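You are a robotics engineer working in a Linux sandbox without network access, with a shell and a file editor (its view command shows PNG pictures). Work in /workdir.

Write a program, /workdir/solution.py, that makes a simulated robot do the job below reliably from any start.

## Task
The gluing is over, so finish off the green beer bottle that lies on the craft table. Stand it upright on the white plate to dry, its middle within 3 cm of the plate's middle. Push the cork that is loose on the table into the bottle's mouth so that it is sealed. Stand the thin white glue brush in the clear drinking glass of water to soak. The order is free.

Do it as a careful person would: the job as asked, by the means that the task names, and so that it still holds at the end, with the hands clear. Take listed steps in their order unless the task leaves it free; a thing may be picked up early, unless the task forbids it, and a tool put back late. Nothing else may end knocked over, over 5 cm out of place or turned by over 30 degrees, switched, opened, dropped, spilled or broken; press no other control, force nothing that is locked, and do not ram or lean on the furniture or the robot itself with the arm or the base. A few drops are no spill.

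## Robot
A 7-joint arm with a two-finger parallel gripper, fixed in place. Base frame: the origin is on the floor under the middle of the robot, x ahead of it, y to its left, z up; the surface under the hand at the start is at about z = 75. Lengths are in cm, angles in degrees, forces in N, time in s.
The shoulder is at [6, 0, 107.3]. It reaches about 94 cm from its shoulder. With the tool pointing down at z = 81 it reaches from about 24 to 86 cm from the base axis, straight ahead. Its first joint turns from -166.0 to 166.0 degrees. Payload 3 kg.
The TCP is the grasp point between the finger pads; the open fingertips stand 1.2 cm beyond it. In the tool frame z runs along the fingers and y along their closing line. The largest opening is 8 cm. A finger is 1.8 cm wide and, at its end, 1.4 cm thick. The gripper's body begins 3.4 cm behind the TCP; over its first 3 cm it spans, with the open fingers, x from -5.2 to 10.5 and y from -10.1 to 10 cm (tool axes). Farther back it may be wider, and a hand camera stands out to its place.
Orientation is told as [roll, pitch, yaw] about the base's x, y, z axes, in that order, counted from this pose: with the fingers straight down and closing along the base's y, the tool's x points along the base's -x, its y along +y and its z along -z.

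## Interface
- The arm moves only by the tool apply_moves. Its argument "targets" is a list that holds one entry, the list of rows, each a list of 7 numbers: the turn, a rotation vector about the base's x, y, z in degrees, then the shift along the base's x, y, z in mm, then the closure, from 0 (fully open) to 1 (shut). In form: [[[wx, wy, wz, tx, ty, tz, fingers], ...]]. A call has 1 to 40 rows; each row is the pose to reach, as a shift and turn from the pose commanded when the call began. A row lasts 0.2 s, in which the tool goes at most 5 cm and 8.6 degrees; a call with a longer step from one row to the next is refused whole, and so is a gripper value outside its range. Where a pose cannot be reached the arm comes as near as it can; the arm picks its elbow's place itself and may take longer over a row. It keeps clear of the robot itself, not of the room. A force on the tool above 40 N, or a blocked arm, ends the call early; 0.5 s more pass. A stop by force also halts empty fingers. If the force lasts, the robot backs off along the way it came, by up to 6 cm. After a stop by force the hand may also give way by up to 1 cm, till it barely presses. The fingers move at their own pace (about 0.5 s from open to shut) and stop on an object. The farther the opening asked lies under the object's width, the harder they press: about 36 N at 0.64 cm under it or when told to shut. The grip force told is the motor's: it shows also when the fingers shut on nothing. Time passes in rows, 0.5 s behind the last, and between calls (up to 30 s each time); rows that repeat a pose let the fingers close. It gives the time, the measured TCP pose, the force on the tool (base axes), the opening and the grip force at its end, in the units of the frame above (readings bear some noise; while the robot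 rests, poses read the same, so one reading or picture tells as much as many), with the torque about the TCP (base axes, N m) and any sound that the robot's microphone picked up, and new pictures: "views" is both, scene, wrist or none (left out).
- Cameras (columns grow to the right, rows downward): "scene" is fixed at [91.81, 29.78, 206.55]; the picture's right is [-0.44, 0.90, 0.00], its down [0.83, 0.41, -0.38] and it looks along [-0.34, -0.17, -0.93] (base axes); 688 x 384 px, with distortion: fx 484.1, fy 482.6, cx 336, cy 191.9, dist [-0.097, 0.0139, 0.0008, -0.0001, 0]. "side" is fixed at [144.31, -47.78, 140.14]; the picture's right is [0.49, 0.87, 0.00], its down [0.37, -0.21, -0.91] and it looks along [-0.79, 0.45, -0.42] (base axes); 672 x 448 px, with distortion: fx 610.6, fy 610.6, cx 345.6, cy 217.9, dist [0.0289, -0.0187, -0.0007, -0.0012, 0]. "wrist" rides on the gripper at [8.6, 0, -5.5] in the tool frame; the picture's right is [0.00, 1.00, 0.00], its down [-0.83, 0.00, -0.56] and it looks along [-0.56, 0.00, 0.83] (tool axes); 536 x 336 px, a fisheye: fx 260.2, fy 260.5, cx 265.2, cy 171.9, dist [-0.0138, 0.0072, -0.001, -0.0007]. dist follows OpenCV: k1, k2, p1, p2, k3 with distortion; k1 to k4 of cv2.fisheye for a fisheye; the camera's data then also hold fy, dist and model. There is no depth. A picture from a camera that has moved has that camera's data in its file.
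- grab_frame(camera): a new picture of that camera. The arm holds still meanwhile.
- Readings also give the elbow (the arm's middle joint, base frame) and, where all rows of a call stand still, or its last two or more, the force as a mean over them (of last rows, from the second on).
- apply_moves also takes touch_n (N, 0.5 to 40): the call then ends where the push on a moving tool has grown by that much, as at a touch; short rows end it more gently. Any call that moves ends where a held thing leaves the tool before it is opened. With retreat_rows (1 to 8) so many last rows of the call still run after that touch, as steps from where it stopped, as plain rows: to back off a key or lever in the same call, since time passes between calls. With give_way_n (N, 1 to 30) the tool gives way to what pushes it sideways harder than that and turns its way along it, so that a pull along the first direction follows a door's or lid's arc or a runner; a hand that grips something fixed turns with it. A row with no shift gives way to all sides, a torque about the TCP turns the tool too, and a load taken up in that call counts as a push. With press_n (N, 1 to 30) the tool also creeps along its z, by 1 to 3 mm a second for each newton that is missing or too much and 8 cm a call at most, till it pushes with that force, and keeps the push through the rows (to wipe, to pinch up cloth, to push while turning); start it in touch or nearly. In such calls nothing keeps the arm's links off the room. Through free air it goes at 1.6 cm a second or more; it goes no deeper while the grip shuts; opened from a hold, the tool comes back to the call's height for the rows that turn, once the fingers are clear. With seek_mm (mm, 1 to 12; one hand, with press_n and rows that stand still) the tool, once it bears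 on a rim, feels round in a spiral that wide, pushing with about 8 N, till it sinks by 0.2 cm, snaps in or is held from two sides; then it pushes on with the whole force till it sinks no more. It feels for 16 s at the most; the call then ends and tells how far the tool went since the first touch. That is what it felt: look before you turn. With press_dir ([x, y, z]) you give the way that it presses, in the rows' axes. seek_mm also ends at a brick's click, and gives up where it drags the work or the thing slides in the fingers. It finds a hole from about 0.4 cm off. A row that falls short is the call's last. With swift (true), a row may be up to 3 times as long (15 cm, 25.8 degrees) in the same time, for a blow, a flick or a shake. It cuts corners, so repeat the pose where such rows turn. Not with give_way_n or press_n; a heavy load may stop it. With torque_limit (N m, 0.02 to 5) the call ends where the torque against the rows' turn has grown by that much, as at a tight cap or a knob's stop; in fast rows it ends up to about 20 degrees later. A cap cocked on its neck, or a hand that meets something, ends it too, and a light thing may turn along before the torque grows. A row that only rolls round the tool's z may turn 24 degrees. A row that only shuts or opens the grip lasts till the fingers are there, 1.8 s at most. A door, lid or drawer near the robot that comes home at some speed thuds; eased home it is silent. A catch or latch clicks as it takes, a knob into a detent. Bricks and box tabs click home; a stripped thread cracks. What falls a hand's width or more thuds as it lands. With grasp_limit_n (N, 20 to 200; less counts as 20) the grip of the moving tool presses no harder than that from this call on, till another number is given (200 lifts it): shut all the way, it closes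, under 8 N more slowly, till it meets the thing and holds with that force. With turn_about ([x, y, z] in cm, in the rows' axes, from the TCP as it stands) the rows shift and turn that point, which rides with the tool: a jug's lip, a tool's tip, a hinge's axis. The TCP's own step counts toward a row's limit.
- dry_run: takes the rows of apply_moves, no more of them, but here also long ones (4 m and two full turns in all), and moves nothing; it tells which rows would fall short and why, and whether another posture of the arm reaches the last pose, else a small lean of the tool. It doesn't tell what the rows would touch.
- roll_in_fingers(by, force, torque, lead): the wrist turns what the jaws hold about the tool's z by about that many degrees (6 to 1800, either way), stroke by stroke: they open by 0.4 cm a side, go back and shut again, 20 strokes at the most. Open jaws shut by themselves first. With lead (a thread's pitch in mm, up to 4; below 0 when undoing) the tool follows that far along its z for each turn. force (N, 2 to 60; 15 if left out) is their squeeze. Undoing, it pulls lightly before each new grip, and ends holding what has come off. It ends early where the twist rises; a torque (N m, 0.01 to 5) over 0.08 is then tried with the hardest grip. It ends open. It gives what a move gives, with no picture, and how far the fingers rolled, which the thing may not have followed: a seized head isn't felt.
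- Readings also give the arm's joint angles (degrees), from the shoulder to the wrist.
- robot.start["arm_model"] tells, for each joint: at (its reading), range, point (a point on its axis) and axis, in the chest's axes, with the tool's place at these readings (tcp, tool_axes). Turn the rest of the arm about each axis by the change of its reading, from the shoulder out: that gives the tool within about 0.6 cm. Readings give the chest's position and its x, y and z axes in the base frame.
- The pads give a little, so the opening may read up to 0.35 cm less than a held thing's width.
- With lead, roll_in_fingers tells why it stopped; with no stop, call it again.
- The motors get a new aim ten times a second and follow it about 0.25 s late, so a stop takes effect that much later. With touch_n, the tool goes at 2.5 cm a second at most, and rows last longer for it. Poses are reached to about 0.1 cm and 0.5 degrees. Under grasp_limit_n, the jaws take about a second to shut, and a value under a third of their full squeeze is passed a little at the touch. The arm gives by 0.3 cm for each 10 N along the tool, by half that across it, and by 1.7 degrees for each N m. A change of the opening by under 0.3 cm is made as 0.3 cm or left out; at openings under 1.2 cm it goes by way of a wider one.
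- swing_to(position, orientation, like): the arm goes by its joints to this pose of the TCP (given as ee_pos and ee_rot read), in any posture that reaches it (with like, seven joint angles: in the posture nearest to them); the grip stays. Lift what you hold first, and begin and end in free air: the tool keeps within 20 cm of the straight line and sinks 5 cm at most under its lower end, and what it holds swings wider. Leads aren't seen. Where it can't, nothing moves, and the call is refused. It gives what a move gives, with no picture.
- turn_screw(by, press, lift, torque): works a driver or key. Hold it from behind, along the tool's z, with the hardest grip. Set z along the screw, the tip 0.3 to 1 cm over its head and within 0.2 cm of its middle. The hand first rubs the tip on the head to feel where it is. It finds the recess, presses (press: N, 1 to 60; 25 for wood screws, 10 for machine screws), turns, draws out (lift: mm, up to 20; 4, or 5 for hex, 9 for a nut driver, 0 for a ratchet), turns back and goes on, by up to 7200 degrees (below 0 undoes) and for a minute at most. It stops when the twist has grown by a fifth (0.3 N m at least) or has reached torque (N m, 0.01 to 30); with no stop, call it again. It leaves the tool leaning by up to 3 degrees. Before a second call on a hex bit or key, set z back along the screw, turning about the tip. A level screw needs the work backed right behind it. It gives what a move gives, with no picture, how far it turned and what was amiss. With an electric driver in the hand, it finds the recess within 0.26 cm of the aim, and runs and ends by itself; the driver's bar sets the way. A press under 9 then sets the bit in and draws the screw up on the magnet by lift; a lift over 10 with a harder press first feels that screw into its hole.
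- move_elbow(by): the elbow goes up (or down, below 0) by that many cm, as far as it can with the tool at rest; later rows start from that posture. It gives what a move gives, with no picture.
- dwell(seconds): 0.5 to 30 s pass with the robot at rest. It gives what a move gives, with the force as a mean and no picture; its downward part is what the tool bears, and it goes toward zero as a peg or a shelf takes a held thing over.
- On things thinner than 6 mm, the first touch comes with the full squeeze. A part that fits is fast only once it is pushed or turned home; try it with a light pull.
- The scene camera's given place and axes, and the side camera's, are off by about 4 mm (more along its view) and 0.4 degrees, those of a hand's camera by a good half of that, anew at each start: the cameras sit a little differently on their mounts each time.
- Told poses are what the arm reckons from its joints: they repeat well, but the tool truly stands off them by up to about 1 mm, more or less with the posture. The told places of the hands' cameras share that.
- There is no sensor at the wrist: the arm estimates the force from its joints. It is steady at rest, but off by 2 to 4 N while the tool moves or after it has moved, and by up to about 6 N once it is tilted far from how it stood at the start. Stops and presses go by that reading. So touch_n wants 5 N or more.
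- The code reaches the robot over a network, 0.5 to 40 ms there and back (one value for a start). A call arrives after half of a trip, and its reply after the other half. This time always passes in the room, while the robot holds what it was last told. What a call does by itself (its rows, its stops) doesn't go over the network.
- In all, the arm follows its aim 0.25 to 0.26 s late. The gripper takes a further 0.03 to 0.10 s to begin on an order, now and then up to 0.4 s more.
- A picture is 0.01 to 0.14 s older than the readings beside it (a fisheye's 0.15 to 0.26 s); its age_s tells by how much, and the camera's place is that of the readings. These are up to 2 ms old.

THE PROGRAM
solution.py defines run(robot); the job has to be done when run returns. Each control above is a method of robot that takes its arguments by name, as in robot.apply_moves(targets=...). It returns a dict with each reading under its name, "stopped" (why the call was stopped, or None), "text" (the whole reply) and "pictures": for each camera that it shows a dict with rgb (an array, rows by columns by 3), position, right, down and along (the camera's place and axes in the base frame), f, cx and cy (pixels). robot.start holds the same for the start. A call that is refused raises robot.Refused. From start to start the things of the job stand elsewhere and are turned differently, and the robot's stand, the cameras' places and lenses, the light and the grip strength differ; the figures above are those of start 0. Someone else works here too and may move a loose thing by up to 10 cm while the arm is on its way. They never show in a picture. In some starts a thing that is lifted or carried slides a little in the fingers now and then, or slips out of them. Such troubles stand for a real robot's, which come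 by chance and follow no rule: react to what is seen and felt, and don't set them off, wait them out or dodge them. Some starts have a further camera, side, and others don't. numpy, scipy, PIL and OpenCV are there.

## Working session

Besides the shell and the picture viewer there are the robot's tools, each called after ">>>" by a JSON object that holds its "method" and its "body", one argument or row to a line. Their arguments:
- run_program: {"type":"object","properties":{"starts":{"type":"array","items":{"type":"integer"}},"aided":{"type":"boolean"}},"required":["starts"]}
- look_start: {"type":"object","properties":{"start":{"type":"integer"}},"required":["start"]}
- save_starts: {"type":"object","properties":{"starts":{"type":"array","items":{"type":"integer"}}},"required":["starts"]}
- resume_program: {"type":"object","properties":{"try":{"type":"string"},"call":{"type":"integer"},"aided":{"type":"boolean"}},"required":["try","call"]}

Start 0 reads:
time: 0.0
ee_pos: [47.24, -15.24, 113.78]
ee_rot: [0.2, 0.0, -0.1]
ft_force: [0.0, 0.0, 0.0]
wrist_torque: [0.0, 0.0, 0.0]
opening: 8.0
grip_force: 0.1
joint angles: [-18.8, -21.2, -1.4, 131.0, -0.4, 70.2, -19.8]
elbow: [2.41, 1.0, 139.7]
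chest position: [0.0, -0.0, 107.27]
chest axes: [[1.0, 0.0, 0.0], [0.0, 1.0, 0.0], [0.0, 0.0, 1.0]]
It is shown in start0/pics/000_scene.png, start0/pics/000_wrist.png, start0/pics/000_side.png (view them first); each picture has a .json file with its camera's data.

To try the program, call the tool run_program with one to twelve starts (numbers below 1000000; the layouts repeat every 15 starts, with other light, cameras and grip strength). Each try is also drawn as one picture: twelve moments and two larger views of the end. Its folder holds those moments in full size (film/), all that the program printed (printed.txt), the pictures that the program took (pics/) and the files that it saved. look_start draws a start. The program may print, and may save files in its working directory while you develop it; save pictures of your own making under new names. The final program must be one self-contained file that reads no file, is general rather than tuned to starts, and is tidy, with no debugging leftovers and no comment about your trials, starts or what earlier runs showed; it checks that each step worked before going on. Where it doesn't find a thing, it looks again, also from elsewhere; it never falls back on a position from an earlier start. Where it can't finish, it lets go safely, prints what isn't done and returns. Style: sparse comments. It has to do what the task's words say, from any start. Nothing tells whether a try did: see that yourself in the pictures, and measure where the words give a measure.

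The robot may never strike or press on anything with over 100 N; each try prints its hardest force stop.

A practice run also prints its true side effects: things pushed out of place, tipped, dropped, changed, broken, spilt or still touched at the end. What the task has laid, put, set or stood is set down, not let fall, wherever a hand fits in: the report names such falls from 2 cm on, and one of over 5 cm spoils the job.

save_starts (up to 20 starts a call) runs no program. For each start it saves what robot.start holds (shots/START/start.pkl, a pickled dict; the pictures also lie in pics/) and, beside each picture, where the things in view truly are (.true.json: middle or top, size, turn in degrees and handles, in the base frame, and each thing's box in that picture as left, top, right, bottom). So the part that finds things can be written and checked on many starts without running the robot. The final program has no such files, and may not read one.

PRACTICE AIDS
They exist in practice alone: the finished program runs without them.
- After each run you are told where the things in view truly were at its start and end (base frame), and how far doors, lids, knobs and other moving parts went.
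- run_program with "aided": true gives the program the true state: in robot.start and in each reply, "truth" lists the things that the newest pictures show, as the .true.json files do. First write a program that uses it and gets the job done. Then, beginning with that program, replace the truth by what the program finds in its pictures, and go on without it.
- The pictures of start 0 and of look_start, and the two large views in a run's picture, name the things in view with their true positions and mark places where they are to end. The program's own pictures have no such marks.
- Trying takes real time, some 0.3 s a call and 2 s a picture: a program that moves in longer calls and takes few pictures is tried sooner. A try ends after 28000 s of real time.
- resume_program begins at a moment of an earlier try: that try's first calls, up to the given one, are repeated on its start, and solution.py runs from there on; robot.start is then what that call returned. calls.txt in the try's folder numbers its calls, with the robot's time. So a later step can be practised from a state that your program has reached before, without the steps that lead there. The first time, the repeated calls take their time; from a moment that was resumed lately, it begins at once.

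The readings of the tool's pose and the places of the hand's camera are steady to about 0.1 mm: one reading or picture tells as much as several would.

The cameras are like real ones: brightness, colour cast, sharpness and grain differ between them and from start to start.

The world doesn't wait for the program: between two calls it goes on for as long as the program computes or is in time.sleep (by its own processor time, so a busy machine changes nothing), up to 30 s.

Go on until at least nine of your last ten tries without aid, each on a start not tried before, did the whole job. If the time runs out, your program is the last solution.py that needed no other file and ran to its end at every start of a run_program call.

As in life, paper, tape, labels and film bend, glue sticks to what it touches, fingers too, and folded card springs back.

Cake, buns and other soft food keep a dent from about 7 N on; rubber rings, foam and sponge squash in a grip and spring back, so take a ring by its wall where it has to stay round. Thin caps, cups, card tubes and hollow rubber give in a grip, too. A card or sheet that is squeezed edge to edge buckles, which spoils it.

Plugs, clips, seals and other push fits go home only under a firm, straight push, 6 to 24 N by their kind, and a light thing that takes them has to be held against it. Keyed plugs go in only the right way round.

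```bash
cd /workdir; ls -laR . | head -50; cat start0/pics/*.json; nproc; free -g; python3 -c "import cv2, scipy, numpy; print(cv2.__version__, scipy.__version__, numpy.__version__)"; pip list 2>/dev/null
```

```text
.:
total 16
drwxr-xr-x  4 agent agent 4096 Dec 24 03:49 .
drwxr-xr-x 22 root  root  4096 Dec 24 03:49 ..
drwxr-xr-x  2 agent agent 4096 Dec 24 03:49 pics
drwxr-xr-x  3 agent agent 4096 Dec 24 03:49 start0

./pics:
total 8
drwxr-xr-x 2 agent agent 4096 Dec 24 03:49 .
drwxr-xr-x 4 agent agent 4096 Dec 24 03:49 ..

./start0:
total 12
drwxr-xr-x 3 agent agent 4096 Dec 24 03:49 .
drwxr-xr-x 4 agent agent 4096 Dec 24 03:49 ..
drwxr-xr-x 2 agent agent 4096 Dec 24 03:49 pics

./start0/pics:
total 1020
drwxr-xr-x 2 agent agent   4096 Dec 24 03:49 .
drwxr-xr-x 3 agent agent   4096 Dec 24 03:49 ..
-rw-r--r-- 1 agent agent    274 Jan  1  1970 000_scene.json
-rw-r--r-- 1 agent agent 356176 Jan  1  1970 000_scene.png
-rw-r--r-- 1 agent agent    275 Jan  1  1970 000_side.json
-rw-r--r-- 1 agent agent 409968 Jan  1  1970 000_side.png
-rw-r--r-- 1 agent agent    271 Jan  1  1970 000_wrist.json
-rw-r--r-- 1 agent agent 251975 Jan  1  1970 000_wrist.png
{"position": [91.81, 29.78, 206.55], "right": [-0.4375, 0.8992, 0.0], "down": [0.8326, 0.4051, -0.3778], "along": [-0.3397, -0.1653, -0.9259], "f": 484.1, "cx": 336.0, "cy": 191.9, "fy": 482.6, "dist": [-0.097, 0.0139, 0.0008, -0.0001, 0], "model": "radial", "age_s": 0.038}{"position": [144.31, -47.78, 140.14], "right": [0.4916, 0.8708, 0.0], "down": [0.3684, -0.208, -0.9061], "along": [-0.7891, 0.4454, -0.423], "f": 610.6, "cx": 345.6, "cy": 217.9, "fy": 610.6, "dist": [0.0289, -0.0187, -0.0007, -0.0012, 0], "model": "radial", "age_s": 0.041}{"position": [38.74, -15.31, 119.19], "right": [0.0028, 1.0, 0.0045], "down": [0.8273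, -0.0048, 0.5618], "along": [0.5618, 0.0021, -0.8273], "f": 260.2, "cx": 265.2, "cy": 171.9, "fy": 260.5, "dist": [-0.0138, 0.0072, -0.001, -0.0007], "model": "fisheye", "age_s": 0.205}2
               total        used        free      shared  buff/cache   available
Mem:               3           0           3           0           0           3
Swap:              0           0           0
4.12.0 1.16.1 2.3.5
```

View /workdir/start0/pics/000_scene.png

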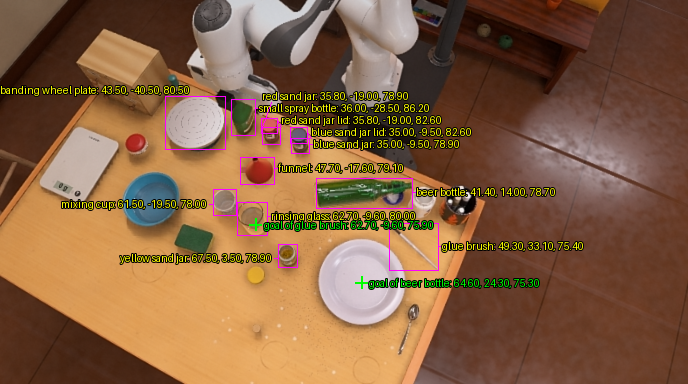

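View /workdir/start0/pics/000_wrist.png

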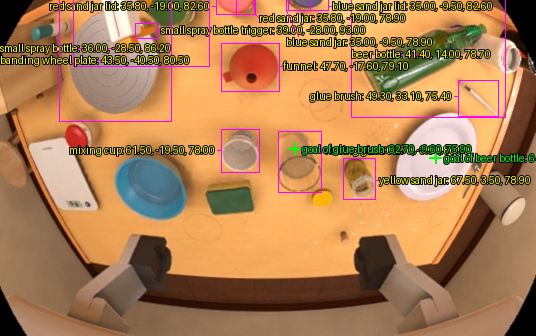

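View /workdir/start0/pics/000_side.png

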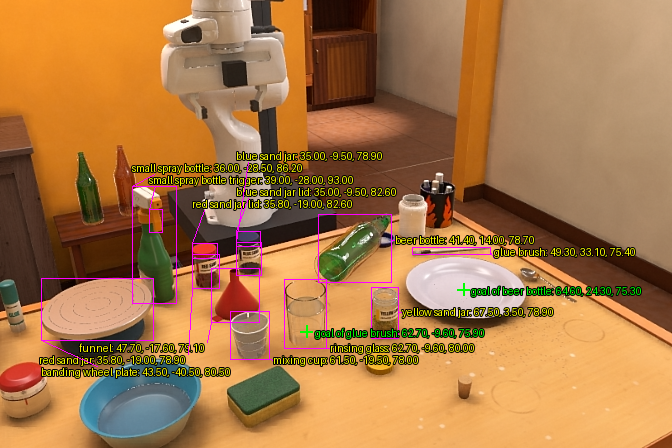

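>>> {"method": "save_starts", "body": {
  "starts": [0,1,2,3,4,5,6,7,8,9,10,11,12,13,14,15,16,17,18,19]
}}

```text
shots/0: start.pkl, pics/000_scene.true.json, pics/000_wrist.true.json, pics/000_side.true.json
shots/1: start.pkl, pics/000_scene.true.json, pics/000_wrist.true.json, pics/000_side.true.json
shots/2: start.pkl, pics/000_scene.true.json, pics/000_wrist.true.json, pics/000_side.true.json
shots/3: start.pkl, pics/000_scene.true.json, pics/000_wrist.true.json, pics/000_side.true.json
shots/4: start.pkl, pics/000_scene.true.json, pics/000_wrist.true.json, pics/000_side.true.json
shots/5: start.pkl, pics/000_scene.true.json, pics/000_wrist.true.json, pics/000_side.true.json
shots/6: start.pkl, pics/000_scene.true.json, pics/000_wrist.true.json, pics/000_side.true.json
shots/7: start.pkl, pics/000_scene.true.json, pics/000_wrist.true.json, pics/000_side.true.json
shots/8: start.pkl, pics/000_scene.true.json, pics/000_wrist.true.json, pics/000_side.true.json
shots/9: start.pkl, pics/000_scene.true.json, pics/000_wrist.true.json, pics/000_side.true.json
shots/10: start.pkl, pics/000_scene.true.json, pics/000_wrist.true.json, pics/000_side.true.json
shots/11: start.pkl, pics/000_scene.true.json, pics/000_wrist.true.json, pics/000_side.true.json
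shots/12: start.pkl, pics/000_scene.true.json, pics/000_wrist.true.json, pics/000_side.true.json
shots/13: start.pkl, pics/000_scene.true.json, pics/000_wrist.true.json, pics/000_side.true.json
shots/14: start.pkl, pics/000_scene.true.json, pics/000_wrist.true.json, pics/000_side.true.json
shots/15: start.pkl, pics/000_scene.true.json, pics/000_wrist.true.json, pics/000_side.true.json
shots/16: start.pkl, pics/000_scene.true.json, pics/000_wrist.true.json, pics/000_side.true.json
shots/17: start.pkl, pics/000_scene.true.json, pics/000_wrist.true.json, pics/000_side.true.json
shots/18: start.pkl, pics/000_scene.true.json, pics/000_wrist.true.json, pics/000_side.true.json
shots/19: start.pkl, pics/000_scene.true.json, pics/000_wrist.true.json, pics/000_side.true.json
```

```bash
cd /workdir; ls shots/0 shots/0/pics; cat shots/0/pics/000_scene.true.json; echo; cat shots/0/pics/000_side.true.json | head -c 3000; python3 -c "
import pickle
d=pickle.load(open('shots/0/start.pkl','rb'))
for k,v in d.items():
    if k!='pictures': print(k,v)
for k,v in d['pictures'].items():
    print(k,{a:(b if a!='rgb' else b.shape) for a,b in v.items()})
"
```

```text
shots/0:
pics
start.pkl

shots/0/pics:
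000_scene.json
000_scene.png
000_scene.true.json
000_side.json
000_side.png
000_side.true.json
000_wrist.json
000_wrist.png
000_wrist.true.json
{"time_s": 0.0, "things": [{"name": "beer bottle", "centre": [41.4, 14.0, 78.7], "size": [7.7, 7.7, 27.8], "yaw": -148.0, "tilt": 90, "foot_top_z": [74.2, 83.3], "box": [316, 178, 412, 208]}, {"name": "plate", "top": [64.6, 24.3, 75.3], "size": [12.0, 12.0], "yaw": 90.0}, {"name": "glue brush", "centre": [49.3, 33.1, 75.4], "size": [18.3, 0.8, 0.8], "yaw": -110.0, "tilt": 1, "foot_top_z": [74.8, 76.0], "box": [389, 223, 438, 270]}, {"name": "rinsing glass", "centre": [62.7, -9.6, 80.0], "size": [7.0, 6.8, 10.0], "yaw": 19.0, "tilt": 0, "foot_top_z": [75.0, 85.0], "box": [237, 202, 267, 235]}, {"name": "small spray bottle trigger", "centre": [39.0, -28.0, 93.0], "handles": [[39.7, -27.8, 92.5]], "moves": "turns", "axis": [-0.17, 0.98, 0.0], "pivot": [38.6, -28.0, 95.3], "now": -0.0, "shut_open": [0.0, 20.0]}, {"name": "red sand jar lid", "centre": [35.8, -19.0, 82.6], "size": [4.8, 4.7, 1.1], "yaw": 87.0, "tilt": 0, "foot_top_z": [82.0, 83.1], "box": [261, 118, 277, 133]}, {"name": "blue sand jar lid", "centre": [35.0, -9.5, 82.6], "size": [4.8, 4.7, 1.1], "yaw": 78.0, "tilt": 0, "foot_top_z": [82.0, 83.1], "box": [290, 127, 307, 143]}, {"name": "small spray bottle", "centre": [36.0, -28.5, 86.2], "size": [9.9, 5.2, 22.5], "yaw": -170.0, "tilt": 0, "foot_top_z": [75.0, 97.5], "box": [231, 99, 255, 135]}, {"name": "funnel", "centre": [47.7, -17.6, 79.1], "size": [9.6, 8.3, 8.2], "yaw": -70.0, "tilt": 0, "foot_top_z": [75.0, 83.2], "box": [240, 157, 274, 184]}, {"name": "red sand jar", "centre": [35.8, -19.0, 78.9], "size": [4.7, 4.7, 7.8], "yaw": 87.0, "tilt": 0, "foot_top_z": [75.0, 82.8], "box": [262, 127, 280, 144]}, {"name": "blue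 sand jar", "centre": [35.0, -9.5, 78.9], "size": [4.7, 4.7, 7.8], "yaw": 78.0, "tilt": 0, "foot_top_z": [75.0, 82.8], "box": [291, 138, 309, 153]}, {"name": "mixing cup", "centre": [61.5, -19.5, 78.0], "size": [6.2, 6.0, 6.0], "yaw": 90.0, "tilt": 0, "foot_top_z": [75.0, 81.0], "box": [213, 189, 236, 215]}, {"name": "banding wheel plate", "centre": [43.5, -40.5, 80.5], "handles": [[52.5, -40.5, 80.6]], "moves": "turns", "axis": [0.0, 0.0, 1.0], "pivot": [43.5, -40.5, 80.0], "now": -0.0, "shut_open": [0.0, 360.0], "box": [165, 96, 225, 149]}, {"name": "yellow sand jar", "centre": [67.5, 3.5, 78.9], "size": [4.7, 4.7, 7.8], "yaw": 82.0, "tilt": 0, "foot_top_z": [75.0, 82.8], "box": [278, 244, 297, 267]}]}
{"time_s": 0.0, "things": [{"name": "beer bottle", "centre": [41.4, 14.0, 78.7], "size": [7.7, 7.7, 27.8], "yaw": -148.0, "tilt": 90, "foot_top_z": [74.2, 83.3], "box": [318, 214, 391, 282]}, {"name": "plate", "top": [64.6, 24.3, 75.3], "size": [12.0, 12.0], "yaw": 90.0}, {"name": "glue brush", "centre": [49.3, 33.1, 75.4], "size": [18.3, 0.8, 0.8], "yaw": -110.0, "tilt": 1, "foot_top_z": [74.8, 76.0], "box": [412, 247, 490, 254]}, {"name": "rinsing glass", "centre": [62.7, -9.6, 80.0], "size": [7.0, 6.8, 10.0], "yaw": 19.0, "tilt": 0, "foot_top_z": [75.0, 85.0], "box": [284, 279, 326, 348]}, {"name": "small spray bottle trigger", "centre": [39.0, -28.0, 93.0], "handles": [[39.7, -27.8, 92.5]], "moves": "turns", "axis": [-0.17, 0.98, 0.0], "pivot": [38.6, -28.0, 95.3], "now": -0.0, "shut_open": [0.0, 20.0], "box": [149, 209, 162, 232]}, {"name": "red sand jar lid", "centre": [35.8, -19.0, 82.6], "size": [4.8, 4.7, 1.1], "yaw": 87.0, "tilt": 0, "foot_top_z": [82.0, 83.1], "box": [192, 243, 217, 258]}, {"name": "blue sand jar lid", "centre": [35.0, -9.5, 82.6], "size": [4.8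, 4.7, 1.1], "yaw": 78.0, "tilt": 0, "foot_top_z": [82.0, 83.1], "box": [236, 231, 260, 246]}, {"name": "small spray bottle", "centre": [36.0, -28.5, 86.2], "size": [9.9, 5.2, 22.5], "yaw": -170.0, "tilt": 0, "foot_top_z": [75.0, 97.5], "box": [132, 186, 176, 303]}, {"name": "funnel", "centre": [47.7, -17.6, 79.1], "size": [9.6, 8.3, 8.2], "yaw": -70.0, "tilt": 0, "foot_top_z": [75.0, 83.2], "box": [211, 268, 259, 322]}, {"name": "red sand jar", "centre": [35.8, -19.0, 78.9], "size": [4.7, 4.7, 7.8], "yaw": 87.0, "tilt": 0, "foot_top_z": [75.0, 82.8], "box": [192, 254, 219, 288]}, {"name": "blue sand jar", "centre": [35.0, -9.5, 78.9], "size": [4.7, 4.7, 7.8], "yaw": 78.0, "tilt": 0, "foot_top_z": [75.0, 82.8], "box": [236, 242, 261, 275]}, {"name": "mixing cup", "centre": [61.5, -19.5, 78.0], "size": [6.2, 6.0, 6.0], "yaw": 90.0, "tilt": 0, "foot_top_z": [75.0, 81.0], "box": [230, 311, 269, 359]}, {"name": "banding wheel plate", "centre": [43.5, -40.5, 80.5], "handles": [[52.5, -40.5, 80.6]], "moves": "turns", "axis": [0.0, 0.0, 1.0], "pivot": [43.5, -40.5, 80.0], "now": -0.0, "shut_open": [0.0, 360.0], "box": [41, 278, 153, 340]}, {"name": "yellow sand jar", "centre": [67.5, 3.5, 78.9], "size": [4.7, 4.7, 7.8], "yaw": 82.0, "tilt": 0, "foot_top_z": [75.0, 82.8], "box": [371, 287, 398, 338]}]}stopped None
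text time: 0.0
ee_pos: [47.24, -15.24, 113.78]
ee_rot: [0.2, 0.0, -0.1]
ft_force: [0.0, 0.0, 0.0]
wrist_torque: [0.0, 0.0, 0.0]
opening: 8.0
grip_force: 0.1
joint angles: [-18.8, -21.2, -1.4, 131.0, -0.4, 70.2, -19.8]
elbow: [2.41, 1.0, 139.7]
chest position: [0.0, -0.0, 107.27]
chest axes: [[1.0, 0.0, 0.0], [0.0, 1.0, 0.0], [0.0, 0.0, 1.0]]
time 0.0
ee_pos [47.24, -15.24, 113.78]
ee_rot [0.2, 0.0, -0.1]
ft_force [0.0, 0.0, 0.0]
wrist_torque [0.0, 0.0, 0.0]
opening 8.0
grip_force 0.1
joint angles [-18.8, -21.2, -1.4, 131.0, -0.4, 70.2, -19.8]
elbow [2.41, 1.0, 139.7]
chest position [0.0, -0.0, 107.27]
chest axes [[1.0, 0.0, 0.0], [0.0, 1.0, 0.0], [0.0, 0.0, 1.0]]
arm_model {'at': [-18.76, -21.2, -1.43, 131.03, -0.38, 70.21, -19.83], 'range': [[-164.0, 164.0], [-99.0, 99.0], [-164.0, 164.0], [6.0, 174.0], [-164.0, 164.0], [-33.0, 179.0], [-209.0, 119.0]], 'point': [[6.0, 0.0, 0.0], [6.0, 0.0, 0.0], [-4.82, 3.67, 29.46], [2.4, 1.01, 32.44], [38.96, -12.32, 27.17], [38.96, -12.32, 27.17], [47.24, -15.29, 16.46]], 'axis': [[0.0, 0.0, 1.0], [0.3216, 0.9469, 0.0], [-0.3424, 0.1163, 0.9324], [0.3435, 0.9391, 0.009], [0.8844, -0.3203, -0.3394], [0.3414, 0.9399, 0.0028], [0.0001, 0.003, -1.0]], 'slides': [False, False, False, False, False, False, False], 'tcp': [47.24, -15.26, 6.46], 'tool_axes': [[-1.0, 0.0024, -0.0001], [0.0024, 1.0, 0.003], [0.0001, 0.003, -1.0]]}
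scene {'position': array([ 91.81,  29.78, 206.55]), 'right': array([-0.4375,  0.8992,  0.    ]), 'down': array([ 0.8326,  0.4051, -0.3778]), 'along': array([-0.3397, -0.1653, -0.9259]), 'f': 484.1, 'cx': 336.0, 'cy': 191.9, 'fy': 482.6, 'dist': array([-0.097 ,  0.0139,  0.0008, -0.0001,  0.    ]), 'model': 'radial', 'age_s': 0.038, 'rgb': (384, 688, 3)}
wrist {'position': array([ 38.74, -15.31, 119.19]), 'right': array([0.0028, 1.    , 0.0045]), 'down': array([ 0.8273, -0.0048,  0.5618]), 'along': array([ 0.5618,  0.0021, -0.8273]), 'f': 260.2, 'cx': 265.2, 'cy': 171.9, 'fy': 260.5, 'dist': array([-0.0138,  0.0072, -0.001 , -0.0007]), 'model': 'fisheye', 'age_s': 0.205, 'rgb': (336, 536, 3)}
side {'position': array([144.31, -47.78, 140.14]), 'right': array([0.4916, 0.8708, 0.    ]), 'down': array([ 0.3684, -0.208 , -0.9061]), 'along': array([-0.7891,  0.4454, -0.423 ]), 'f': 610.6, 'cx': 345.6, 'cy': 217.9, 'fy': 610.6, 'dist': array([ 0.0289, -0.0187, -0.0007, -0.0012,  0.    ]), 'model': 'radial', 'age_s': 0.041, 'rgb': (448, 672, 3)}
```

```bash
cd /workdir; mkdir -p dev view; cat > dev/common.py <<'E'
import pickle, json, numpy as np, cv2
def load(s):
    return pickle.load(open(f'/workdir/shots/{s}/start.pkl','rb'))
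def truth(s):
    import glob
    T={}
    for f in sorted(glob.glob(f'/workdir/shots/{s}/pics/*.true.json')):
        for t in json.load(open(f))['things']:
            T.setdefault(t['name'],t)
    return T
def save(name,rgb):
    cv2.imwrite('/workdir/view/'+name,cv2.cvtColor(rgb,cv2.COLOR_RGB2BGR) if rgb.ndim==3 else rgb)
def grid(ims,n):
    h=max(i.shape[0] for i in ims); w=max(i.shape[1] for i in ims)
    rows=(len(ims)+n-1)//n
    G=np.zeros((rows*h,n*w,3),np.uint8)
    for k,i in enumerate(ims):
        if i.ndim==2: i=np.dstack([i]*3)
        G[k//n*h:k//n*h+i.shape[0],k%n*w:k%n*w+i.shape[1]]=i
    return G
E
cd dev; python3 -c "
from common import *
for s in range(20):
    d=load(s);T=truth(s)
    print(s,list(d['pictures']),d['ee_pos'],d['ee_rot'],d['chest position'],d['pictures']['scene']['position'],d['pictures']['scene']['rgb'].shape,d['pictures']['scene']['f'],d['pictures']['wrist']['rgb'].shape,d['pictures']['wrist']['f'],d['pictures']['wrist']['model'],d['pictures'].get('side',{}).get('position'))
    for n in T:
        if n in('beer bottle','plate','glue brush','rinsing glass') or 'cork' in n: print('   ',{k:v for k,v in T[n].items() if k!='box'})
    print('   ',[n for n in T])
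for j in range(4):
    save(f'sc{j}.png',grid([load(s)['pictures']['scene']['rgb'] for s in range(j*4,j*4+4)],2))
"
```

```text
0 ['scene', 'wrist', 'side'] [47.24, -15.24, 113.78] [0.2, 0.0, -0.1] [0.0, -0.0, 107.27] [ 91.81  29.78 206.55] (384, 688, 3) 484.1 (336, 536, 3) 260.2 fisheye [144.31 -47.78 140.14]
    {'name': 'beer bottle', 'centre': [41.4, 14.0, 78.7], 'size': [7.7, 7.7, 27.8], 'yaw': -148.0, 'tilt': 90, 'foot_top_z': [74.2, 83.3]}
    {'name': 'plate', 'top': [64.6, 24.3, 75.3], 'size': [12.0, 12.0], 'yaw': 90.0}
    {'name': 'glue brush', 'centre': [49.3, 33.1, 75.4], 'size': [18.3, 0.8, 0.8], 'yaw': -110.0, 'tilt': 1, 'foot_top_z': [74.8, 76.0]}
    {'name': 'rinsing glass', 'centre': [62.7, -9.6, 80.0], 'size': [7.0, 6.8, 10.0], 'yaw': 19.0, 'tilt': 0, 'foot_top_z': [75.0, 85.0]}
    ['beer bottle', 'plate', 'glue brush', 'rinsing glass', 'small spray bottle trigger', 'red sand jar lid', 'blue sand jar lid', 'small spray bottle', 'funnel', 'red sand jar', 'blue sand jar', 'mixing cup', 'banding wheel plate', 'yellow sand jar']
1 ['scene', 'wrist', 'side'] [42.32, -19.8, 113.17] [0.0, 0.0, 0.0] [0.0, -0.01, 107.29] [ 34.25  30.49 174.89] (384, 688, 3) 389.0 (336, 536, 3) 260.2 fisheye [109.4   66.98 121.47]
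    {'name': 'beer bottle', 'centre': [41.4, 14.0, 78.7], 'size': [7.7, 7.7, 27.8], 'yaw': -148.0, 'tilt': 90, 'foot_top_z': [74.2, 83.3]}
    {'name': 'plate', 'top': [64.6, 24.3, 75.3], 'size': [12.0, 12.0], 'yaw': 90.0}
    {'name': 'glue brush', 'centre': [49.3, 33.2, 75.4], 'size': [18.3, 0.8, 0.8], 'yaw': -110.0, 'tilt': 1, 'foot_top_z': [74.8, 76.0]}
    {'name': 'rinsing glass', 'centre': [61.8, -5.8, 80.0], 'size': [7.0, 6.8, 10.0], 'yaw': 15.0, 'tilt': 0, 'foot_top_z': [75.0, 85.0]}
    ['beer bottle', 'plate', 'glue brush', 'rinsing glass', 'small spray bottle trigger', 'red sand jar lid', 'small spray bottle', 'blue sand jar lid', 'red sand jar', 'funnel', 'blue sand jar', 'banding wheel plate', 'mixing cup', 'banding wheel']
2 ['scene', 'wrist', 'side'] [38.93, 24.74, 116.87] [0.0, 0.0, 0.0] [0.0, -0.0, 107.3] [ 40.33 -11.75 172.97] (384, 688, 3) 427.1 (336, 536, 3) 260.2 fisheye [ 70.12 -60.38 121.42]
    {'name': 'beer bottle', 'centre': [41.4, 19.0, 78.7], 'size': [7.7, 7.7, 27.8], 'yaw': -148.0, 'tilt': 90, 'foot_top_z': [74.2, 83.3]}
    {'name': 'plate', 'top': [64.6, 29.3, 75.3], 'size': [12.0, 12.0], 'yaw': 90.0}
    {'name': 'glue brush', 'centre': [49.3, 38.2, 75.4], 'size': [18.3, 0.8, 0.8], 'yaw': -110.0, 'tilt': 1, 'foot_top_z': [74.8, 76.0]}
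    {'name': 'rinsing glass', 'centre': [64.4, -5.4, 80.0], 'size': [7.0, 6.8, 10.0], 'yaw': 89.0, 'tilt': 0, 'foot_top_z': [75.0, 85.0]}
    ['beer bottle', 'plate', 'glue brush', 'rinsing glass', 'pink paint tube cap', 'paint bottle cap', 'purple paint tube cap', 'white paint tube cap', 'glue jar', 'pink paint tube', 'glue jar lid', 'purple paint tube', 'paint bottle', 'white paint tube']
3 ['scene', 'wrist', 'side'] [45.45, -13.99, 113.79] [0.0, 0.0, 0.0] [-0.01, 0.01, 107.29] [ 73.74   7.15 178.26] (384, 688, 3) 338.3 (336, 536, 3) 260.2 fisheye [ 87.16  94.2  117.34]
    {'name': 'beer bottle', 'centre': [41.4, 24.0, 78.7], 'size': [7.7, 7.7, 27.8], 'yaw': -148.0, 'tilt': 90, 'foot_top_z': [74.2, 83.3]}
    {'name': 'plate', 'top': [64.6, 34.3, 75.3], 'size': [12.0, 12.0], 'yaw': 90.0}
    {'name': 'glue brush', 'centre': [49.3, 43.1, 75.4], 'size': [18.3, 0.8, 0.8], 'yaw': -110.0, 'tilt': 1, 'foot_top_z': [74.8, 76.0]}
    {'name': 'rinsing glass', 'centre': [59.6, 2.1, 80.0], 'size': [7.0, 6.8, 10.0], 'yaw': -47.0, 'tilt': 0, 'foot_top_z': [75.0, 85.0]}
    ['beer bottle', 'plate', 'glue brush', 'rinsing glass', 'small spray bottle trigger', 'small spray bottle', 'red sand jar lid', 'blue sand jar lid', 'funnel', 'red sand jar', 'banding wheel plate', 'blue sand jar', 'mixing cup', 'banding wheel']
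4 ['scene', 'wrist', 'side'] [37.02, 36.65, 108.79] [0.1, 0.0, 0.1] [0.02, 0.02, 107.31] [ 42.62   6.72 178.57] (384, 688, 3) 331.0 (336, 536, 3) 260.2 fisheye [121.89  54.47 121.16]
    {'name': 'beer bottle', 'centre': [41.4, 14.0, 78.7], 'size': [7.7, 7.7, 27.8], 'yaw': -148.0, 'tilt': 90, 'foot_top_z': [74.2, 83.3]}
    {'name': 'plate', 'top': [73.6, 22.7, 75.3], 'size': [12.0, 12.0], 'yaw': -76.0}
    {'name': 'glue brush', 'centre': [56.0, 33.1, 75.4], 'size': [18.3, 0.8, 0.8], 'yaw': -99.0, 'tilt': 1, 'foot_top_z': [74.8, 76.0]}
    {'name': 'rinsing glass', 'centre': [59.3, -6.9, 80.0], 'size': [7.0, 6.8, 10.0], 'yaw': 26.0, 'tilt': 0, 'foot_top_z': [75.0, 85.0]}
    ['beer bottle', 'plate', 'glue brush', 'rinsing glass', 'paint bottle cap', 'pink paint tube cap', 'white paint tube cap', 'purple paint tube cap', 'pink paint tube', 'white paint tube', 'purple paint tube', 'paint bottle', 'glue jar', 'flame tin']
5 ['scene', 'wrist', 'side'] [49.18, 20.61, 115.1] [0.0, 0.0, 0.0] [0.01, 0.01, 107.29] [ 65.94  23.95 220.8 ] (384, 688, 3) 484.1 (336, 536, 3) 260.2 fisheye [138.67 -70.12 130.66]
    {'name': 'beer bottle', 'centre': [46.4, 19.0, 78.7], 'size': [7.7, 7.7, 27.8], 'yaw': -148.0, 'tilt': 90, 'foot_top_z': [74.2, 83.3]}
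    {'name': 'plate', 'top': [77.6, 27.9, 75.3], 'size': [12.0, 12.0], 'yaw': -6.0}
    {'name': 'glue brush', 'centre': [54.3, 38.1, 75.4], 'size': [18.3, 0.8, 0.8], 'yaw': -110.0, 'tilt': 1, 'foot_top_z': [74.8, 76.0]}
    {'name': 'rinsing glass', 'centre': [51.8, -0.8, 80.0], 'size': [7.0, 6.8, 10.0], 'yaw': -85.0, 'tilt': 0, 'foot_top_z': [75.0, 85.0]}
    ['beer bottle', 'plate', 'glue brush', 'rinsing glass', 'pink paint tube cap', 'paint bottle cap', 'glue jar', 'white paint tube cap', 'purple paint tube cap', 'glue jar lid', 'pink paint tube', 'blue sand jar lid', 'paint bottle', 'white paint tube', 'purple paint tube']
6 ['scene', 'wrist', 'side'] [48.06, 4.08, 107.48] [0.0, 0.0, 0.0] [-0.01, 0.0, 107.3] [ 46.42  27.64 178.17] (384, 688, 3) 385.0 (336, 536, 3) 260.2 fisheye [129.32  19.73 129.54]
    {'name': 'beer bottle', 'centre': [41.4, 19.0, 78.7], 'size': [7.7, 7.7, 27.8], 'yaw': -148.0, 'tilt': 90, 'foot_top_z': [74.2, 83.3]}
    {'name': 'plate', 'top': [64.6, 29.3, 75.3], 'size': [12.0, 12.0], 'yaw': 90.0}
    {'name': 'glue brush', 'centre': [49.3, 38.1, 75.4], 'size': [18.3, 0.8, 0.8], 'yaw': -110.0, 'tilt': 1, 'foot_top_z': [74.8, 76.0]}
    {'name': 'rinsing glass', 'centre': [63.4, -1.9, 80.0], 'size': [7.0, 6.8, 10.0], 'yaw': 155.0, 'tilt': 0, 'foot_top_z': [75.0, 85.0]}
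    ['beer bottle', 'plate', 'glue brush', 'rinsing glass', 'blue sand jar lid', 'small spray bottle trigger', 'red sand jar lid', 'blue sand jar', 'funnel', 'yellow sand jar', 'red sand jar', 'mixing cup', 'small spray bottle', 'glue jar lid', 'yellow sand jar lid', 'glue jar']
7 ['scene', 'wrist', 'side'] [25.55, 40.3, 107.14] [0.0, 0.0, 0.0] [-0.01, -0.01, 107.27] [ 68.16  14.24 178.45] (384, 688, 3) 338.0 (336, 536, 3) 260.2 fisheye [ 76.65  89.78 129.54]
    {'name': 'beer bottle', 'centre': [41.4, 19.0, 78.7], 'size': [7.7, 7.7, 27.8], 'yaw': -148.0, 'tilt': 90, 'foot_top_z': [74.2, 83.3]}
    {'name': 'plate', 'top': [64.6, 29.3, 75.3], 'size': [12.0, 12.0], 'yaw': 90.0}
    {'name': 'glue brush', 'centre': [50.7, 44.1, 75.4], 'size': [18.3, 0.8, 0.8], 'yaw': 173.0, 'tilt': 1, 'foot_top_z': [74.8, 76.0]}
    {'name': 'rinsing glass', 'centre': [63.7, -2.7, 80.0], 'size': [7.0, 6.8, 10.0], 'yaw': 165.0, 'tilt': 0, 'foot_top_z': [75.0, 85.0]}
    ['beer bottle', 'plate', 'glue brush', 'rinsing glass', 'paint bottle cap', 'purple paint tube cap', 'pink paint tube cap', 'white paint tube cap', 'purple paint tube', 'paint bottle', 'pink paint tube', 'white paint tube', 'flame tin', 'glue jar']
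8 ['scene', 'wrist', 'side'] [35.28, 31.65, 111.52] [0.0, 0.0, 0.0] [0.01, -0.01, 107.31] [ 42.67  83.05 175.51] (384, 688, 3) 449.1 (336, 536, 3) 260.2 fisheye [ -6.83 132.84 115.8 ]
    {'name': 'beer bottle', 'centre': [48.6, 61.0, 78.7], 'size': [7.7, 7.7, 27.8], 'yaw': 32.0, 'tilt': 90, 'foot_top_z': [74.2, 83.3]}
    {'name': 'plate', 'top': [19.7, 51.8, 75.3], 'size': [12.0, 12.0], 'yaw': -8.0}
    {'name': 'glue brush', 'centre': [39.2, 32.6, 75.4], 'size': [18.3, 0.8, 0.8], 'yaw': -10.0, 'tilt': 1, 'foot_top_z': [74.8, 76.0]}
    {'name': 'rinsing glass', 'centre': [26.2, 81.4, 80.0], 'size': [7.0, 6.8, 10.0], 'yaw': -85.0, 'tilt': 0, 'foot_top_z': [75.0, 85.0]}
    ['beer bottle', 'plate', 'glue brush', 'rinsing glass', 'white paint tube cap', 'paint bottle cap', 'pink paint tube cap', 'white paint tube', 'purple paint tube cap', 'paint bottle', 'purple paint tube', 'flame tin', 'teaspoon', 'glue jar']
9 ['scene', 'wrist', 'side'] [45.2, 1.01, 108.95] [-0.1, 0.1, 0.1] [-0.0, 0.0, 107.28] [ 37.14 -41.47 176.13] (384, 688, 3) 484.1 (336, 536, 3) 260.2 fisheye [ 79.9  -96.42 109.47]
    {'name': 'beer bottle', 'centre': [39.1, -12.3, 78.7], 'size': [7.7, 7.7, 27.8], 'yaw': 167.0, 'tilt': 90, 'foot_top_z': [74.2, 83.3]}
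    {'name': 'plate', 'top': [68.7, -27.4, 75.3], 'size': [12.0, 12.0], 'yaw': 37.0}
    {'name': 'glue brush', 'centre': [58.3, -4.4, 75.4], 'size': [18.3, 0.8, 0.8], 'yaw': -155.0, 'tilt': 1, 'foot_top_z': [74.8, 76.0]}
    {'name': 'rinsing glass', 'centre': [41.1, -40.0, 80.0], 'size': [7.0, 6.8, 10.0], 'yaw': -40.0, 'tilt': 0, 'foot_top_z': [75.0, 85.0]}
    ['beer bottle', 'plate', 'glue brush', 'rinsing glass', 'paint bottle cap', 'pink paint tube cap', 'purple paint tube cap', 'white paint tube cap', 'glue jar', 'pink paint tube', 'purple paint tube', 'white paint tube', 'paint bottle', 'flame tin']
10 ['scene', 'wrist', 'side'] [48.78, 2.53, 114.86] [-0.1, -0.1, 0.1] [0.01, -0.02, 107.3] [ 53.58  -8.19 177.05] (384, 688, 3) 388.2 (336, 536, 3) 260.2 fisheye [113.8    9.62 124.2 ]
    {'name': 'beer bottle', 'centre': [35.6, -15.8, 78.7], 'size': [7.7, 7.7, 27.8], 'yaw': 167.0, 'tilt': 90, 'foot_top_z': [74.2, 83.3]}
    {'name': 'plate', 'top': [59.3, -25.0, 75.3], 'size': [12.0, 12.0], 'yaw': 45.0}
    {'name': 'glue brush', 'centre': [54.8, -7.9, 75.4], 'size': [18.3, 0.8, 0.8], 'yaw': -155.0, 'tilt': 1, 'foot_top_z': [74.8, 76.0]}
    {'name': 'rinsing glass', 'centre': [38.0, -48.9, 80.0], 'size': [7.0, 6.8, 10.0], 'yaw': 172.0, 'tilt': 0, 'foot_top_z': [75.0, 85.0]}
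    ['beer bottle', 'plate', 'glue brush', 'rinsing glass', 'paint bottle cap', 'pink paint tube cap', 'white paint tube cap', 'purple paint tube cap', 'pink paint tube', 'white paint tube', 'purple paint tube', 'paint bottle', 'glue jar', 'flame tin']
11 ['scene', 'wrist', 'side'] [43.74, -2.42, 113.4] [0.0, 0.1, 0.1] [-0.0, -0.01, 107.31] [ 50.5   54.08 172.79] (384, 688, 3) 368.2 (336, 536, 3) 260.2 fisheye [ 31.83 -51.29 126.26]
    {'name': 'beer bottle', 'centre': [41.4, 24.0, 78.7], 'size': [7.7, 7.7, 27.8], 'yaw': -148.0, 'tilt': 90, 'foot_top_z': [74.2, 83.3]}
    {'name': 'plate', 'top': [70.8, 33.0, 75.3], 'size': [12.0, 12.0], 'yaw': -10.0}
    {'name': 'glue brush', 'centre': [49.3, 43.2, 75.4], 'size': [18.3, 0.8, 0.8], 'yaw': -110.0, 'tilt': 1, 'foot_top_z': [74.8, 76.0]}
    {'name': 'rinsing glass', 'centre': [60.3, 3.2, 80.0], 'size': [7.0, 6.8, 10.0], 'yaw': 175.0, 'tilt': 0, 'foot_top_z': [75.0, 85.0]}
    ['beer bottle', 'plate', 'glue brush', 'rinsing glass', 'small spray bottle trigger', 'blue sand jar lid', 'red sand jar lid', 'small spray bottle', 'blue sand jar', 'funnel', 'red sand jar', 'mixing cup', 'banding wheel plate']
12 ['scene', 'wrist', 'side'] [28.62, 39.21, 115.07] [0.0, 0.1, -0.1] [0.01, -0.0, 107.3] [ 51.16   8.73 178.58] (384, 688, 3) 318.4 (336, 536, 3) 260.2 fisheye [ 79.52 -50.92 130.16]
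    {'name': 'beer bottle', 'centre': [36.4, 19.0, 78.7], 'size': [7.7, 7.7, 27.8], 'yaw': -148.0, 'tilt': 90, 'foot_top_z': [74.2, 83.3]}
    {'name': 'plate', 'top': [65.9, 29.8, 75.3], 'size': [12.0, 12.0], 'yaw': 86.0}
    {'name': 'glue brush', 'centre': [44.3, 38.1, 75.4], 'size': [18.3, 0.8, 0.8], 'yaw': -110.0, 'tilt': 1, 'foot_top_z': [74.8, 76.0]}
    {'name': 'rinsing glass', 'centre': [54.8, -1.7, 80.0], 'size': [7.0, 6.8, 10.0], 'yaw': -95.0, 'tilt': 0, 'foot_top_z': [75.0, 85.0]}
    ['beer bottle', 'plate', 'glue brush', 'rinsing glass', 'paint bottle cap', 'pink paint tube cap', 'purple paint tube cap', 'white paint tube cap', 'pink paint tube', 'purple paint tube', 'white paint tube', 'paint bottle', 'glue jar', 'flame tin']
13 ['scene', 'wrist', 'side'] [46.48, -20.5, 106.14] [0.0, 0.0, 0.0] [0.01, 0.01, 107.31] [ 57.32   3.42 182.51] (384, 688, 3) 430.7 (336, 536, 3) 260.2 fisheye [ 95.55  87.45 116.64]
    {'name': 'beer bottle', 'centre': [41.4, 19.0, 78.7], 'size': [7.7, 7.7, 27.8], 'yaw': -148.0, 'tilt': 90, 'foot_top_z': [74.2, 83.3]}
    {'name': 'plate', 'top': [75.0, 25.6, 75.3], 'size': [12.0, 12.0], 'yaw': -91.0}
    {'name': 'glue brush', 'centre': [52.0, 44.2, 75.4], 'size': [18.3, 0.8, 0.8], 'yaw': 150.0, 'tilt': 1, 'foot_top_z': [74.8, 76.0]}
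    {'name': 'rinsing glass', 'centre': [72.8, -5.5, 80.0], 'size': [7.0, 6.8, 10.0], 'yaw': -89.0, 'tilt': 0, 'foot_top_z': [75.0, 85.0]}
    ['beer bottle', 'plate', 'glue brush', 'rinsing glass', 'small spray bottle trigger', 'small spray bottle', 'red sand jar lid', 'funnel', 'banding wheel plate', 'red sand jar', 'blue sand jar lid', 'mixing cup', 'banding wheel', 'blue sand jar', 'water bowl', 'dial']
14 ['scene', 'wrist', 'side'] [38.64, -5.5, 107.85] [0.0, 0.0, 0.2] [-0.0, 0.01, 107.31] [ 70.34  29.36 175.85] (384, 688, 3) 420.8 (336, 536, 3) 260.2 fisheye [ 88.32  85.51 122.62]
    {'name': 'beer bottle', 'centre': [36.4, 19.0, 78.7], 'size': [7.7, 7.7, 27.8], 'yaw': -148.0, 'tilt': 90, 'foot_top_z': [74.2, 83.3]}
    {'name': 'plate', 'top': [63.4, 26.0, 75.3], 'size': [12.0, 12.0], 'yaw': -99.0}
    {'name': 'glue brush', 'centre': [44.3, 38.2, 75.4], 'size': [18.3, 0.8, 0.8], 'yaw': -110.0, 'tilt': 1, 'foot_top_z': [74.8, 76.0]}
    {'name': 'rinsing glass', 'centre': [54.8, -3.1, 80.0], 'size': [7.0, 6.8, 10.0], 'yaw': 65.0, 'tilt': 0, 'foot_top_z': [75.0, 85.0]}
    ['beer bottle', 'plate', 'glue brush', 'rinsing glass', 'small spray bottle trigger', 'blue sand jar lid', 'red sand jar lid', 'blue sand jar', 'funnel', 'small spray bottle', 'red sand jar', 'mixing cup', 'yellow sand jar', 'banding wheel plate', 'banding wheel']
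15 ['scene', 'wrist', 'side'] [41.56, -20.53, 112.78] [0.0, 0.0, 0.0] [0.0, -0.0, 107.3] [ 46.08  -6.   177.83] (384, 688, 3) 484.1 (336, 536, 3) 260.2 fisheye [ 79.66  84.8  123.76]
    {'name': 'beer bottle', 'centre': [41.4, 14.0, 78.7], 'size': [7.7, 7.7, 27.8], 'yaw': -148.0, 'tilt': 90, 'foot_top_z': [74.2, 83.3]}
    {'name': 'plate', 'top': [64.6, 24.3, 75.3], 'size': [12.0, 12.0], 'yaw': 90.0}
    {'name': 'glue brush', 'centre': [49.3, 33.2, 75.4], 'size': [18.3, 0.8, 0.8], 'yaw': -110.0, 'tilt': 1, 'foot_top_z': [74.8, 76.0]}
    {'name': 'rinsing glass', 'centre': [62.7, -9.6, 80.0], 'size': [7.0, 6.8, 10.0], 'yaw': 19.0, 'tilt': 0, 'foot_top_z': [75.0, 85.0]}
    ['beer bottle', 'plate', 'glue brush', 'rinsing glass', 'small spray bottle trigger', 'red sand jar lid', 'small spray bottle', 'blue sand jar lid', 'red sand jar', 'funnel', 'blue sand jar', 'banding wheel plate', 'mixing cup', 'banding wheel']
16 ['scene', 'wrist', 'side'] [42.76, -3.59, 107.99] [0.0, 0.1, 0.0] [0.01, 0.01, 107.3] [ 45.3   24.37 178.64] (384, 688, 3) 401.1 (336, 536, 3) 260.2 fisheye [ 90.47 -56.82 116.8 ]
    {'name': 'beer bottle', 'centre': [41.4, 14.0, 78.7], 'size': [7.7, 7.7, 27.8], 'yaw': -148.0, 'tilt': 90, 'foot_top_z': [74.2, 83.3]}
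    {'name': 'plate', 'top': [64.6, 24.3, 75.3], 'size': [12.0, 12.0], 'yaw': 90.0}
    {'name': 'glue brush', 'centre': [49.3, 33.1, 75.4], 'size': [18.3, 0.8, 0.8], 'yaw': -110.0, 'tilt': 1, 'foot_top_z': [74.8, 76.0]}
    {'name': 'rinsing glass', 'centre': [61.8, -5.8, 80.0], 'size': [7.0, 6.8, 10.0], 'yaw': 15.0, 'tilt': 0, 'foot_top_z': [75.0, 85.0]}
    ['beer bottle', 'plate', 'glue brush', 'rinsing glass', 'blue sand jar lid', 'small spray bottle trigger', 'red sand jar lid', 'blue sand jar', 'funnel', 'red sand jar', 'small spray bottle', 'mixing cup', 'yellow sand jar', 'glue jar lid', 'glue jar']
17 ['scene', 'wrist', 'side'] [50.44, -2.8, 112.03] [0.0, 0.0, 0.1] [-0.0, -0.01, 107.3] [ 31.32  27.89 175.24] (384, 688, 3) 384.3 (336, 536, 3) 260.2 fisheye [ 98.82 -50.11 114.66]
    {'name': 'beer bottle', 'centre': [41.4, 19.0, 78.7], 'size': [7.7, 7.7, 27.8], 'yaw': -148.0, 'tilt': 90, 'foot_top_z': [74.2, 83.3]}
    {'name': 'plate', 'top': [64.6, 29.3, 75.3], 'size': [12.0, 12.0], 'yaw': 90.0}
    {'name': 'glue brush', 'centre': [49.3, 38.2, 75.4], 'size': [18.3, 0.8, 0.8], 'yaw': -110.0, 'tilt': 1, 'foot_top_z': [74.8, 76.0]}
    {'name': 'rinsing glass', 'centre': [64.4, -5.4, 80.0], 'size': [7.0, 6.8, 10.0], 'yaw': 89.0, 'tilt': 0, 'foot_top_z': [75.0, 85.0]}
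    ['beer bottle', 'plate', 'glue brush', 'rinsing glass', 'small spray bottle trigger', 'blue sand jar lid', 'red sand jar lid', 'funnel', 'blue sand jar', 'mixing cup', 'red sand jar', 'small spray bottle', 'yellow sand jar', 'yellow sand jar lid']
18 ['scene', 'wrist', 'side'] [34.67, 35.73, 110.32] [-0.1, -0.1, 0.3] [-0.01, -0.01, 107.3] [ 65.48  -6.89 174.09] (384, 688, 3) 439.0 (336, 536, 3) 260.2 fisheye [ 56.2  -54.62 129.85]
    {'name': 'beer bottle', 'centre': [41.4, 24.0, 78.7], 'size': [7.7, 7.7, 27.8], 'yaw': -148.0, 'tilt': 90, 'foot_top_z': [74.2, 83.3]}
    {'name': 'plate', 'top': [64.6, 34.3, 75.3], 'size': [12.0, 12.0], 'yaw': 90.0}
    {'name': 'glue brush', 'centre': [49.3, 43.2, 75.4], 'size': [18.3, 0.8, 0.8], 'yaw': -110.0, 'tilt': 1, 'foot_top_z': [74.8, 76.0]}
    {'name': 'rinsing glass', 'centre': [59.6, 2.1, 80.0], 'size': [7.0, 6.8, 10.0], 'yaw': -47.0, 'tilt': 0, 'foot_top_z': [75.0, 85.0]}
    ['beer bottle', 'plate', 'glue brush', 'rinsing glass', 'paint bottle cap', 'pink paint tube cap', 'purple paint tube cap', 'white paint tube cap', 'glue jar', 'pink paint tube', 'purple paint tube', 'paint bottle', 'white paint tube', 'flame tin']
19 ['scene', 'wrist', 'side'] [33.54, 34.93, 110.93] [0.0, 0.0, 0.1] [0.01, 0.0, 107.28] [ 58.34  29.95 178.05] (384, 688, 3) 381.4 (336, 536, 3) 260.2 fisheye [133.75   4.2  114.78]
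    {'name': 'beer bottle', 'centre': [41.4, 14.0, 78.7], 'size': [7.7, 7.7, 27.8], 'yaw': -148.0, 'tilt': 90, 'foot_top_z': [74.2, 83.3]}
    {'name': 'plate', 'top': [73.6, 22.7, 75.3], 'size': [12.0, 12.0], 'yaw': -76.0}
    {'name': 'glue brush', 'centre': [56.0, 33.1, 75.4], 'size': [18.3, 0.8, 0.8], 'yaw': -99.0, 'tilt': 1, 'foot_top_z': [74.8, 76.0]}
    {'name': 'rinsing glass', 'centre': [59.3, -6.9, 80.0], 'size': [7.0, 6.8, 10.0], 'yaw': 26.0, 'tilt': 0, 'foot_top_z': [75.0, 85.0]}
    ['beer bottle', 'plate', 'glue brush', 'rinsing glass', 'paint bottle cap', 'pink paint tube cap', 'purple paint tube cap', 'white paint tube cap', 'pink paint tube', 'purple paint tube', 'white paint tube', 'paint bottle', 'glue jar', 'flame tin']
```

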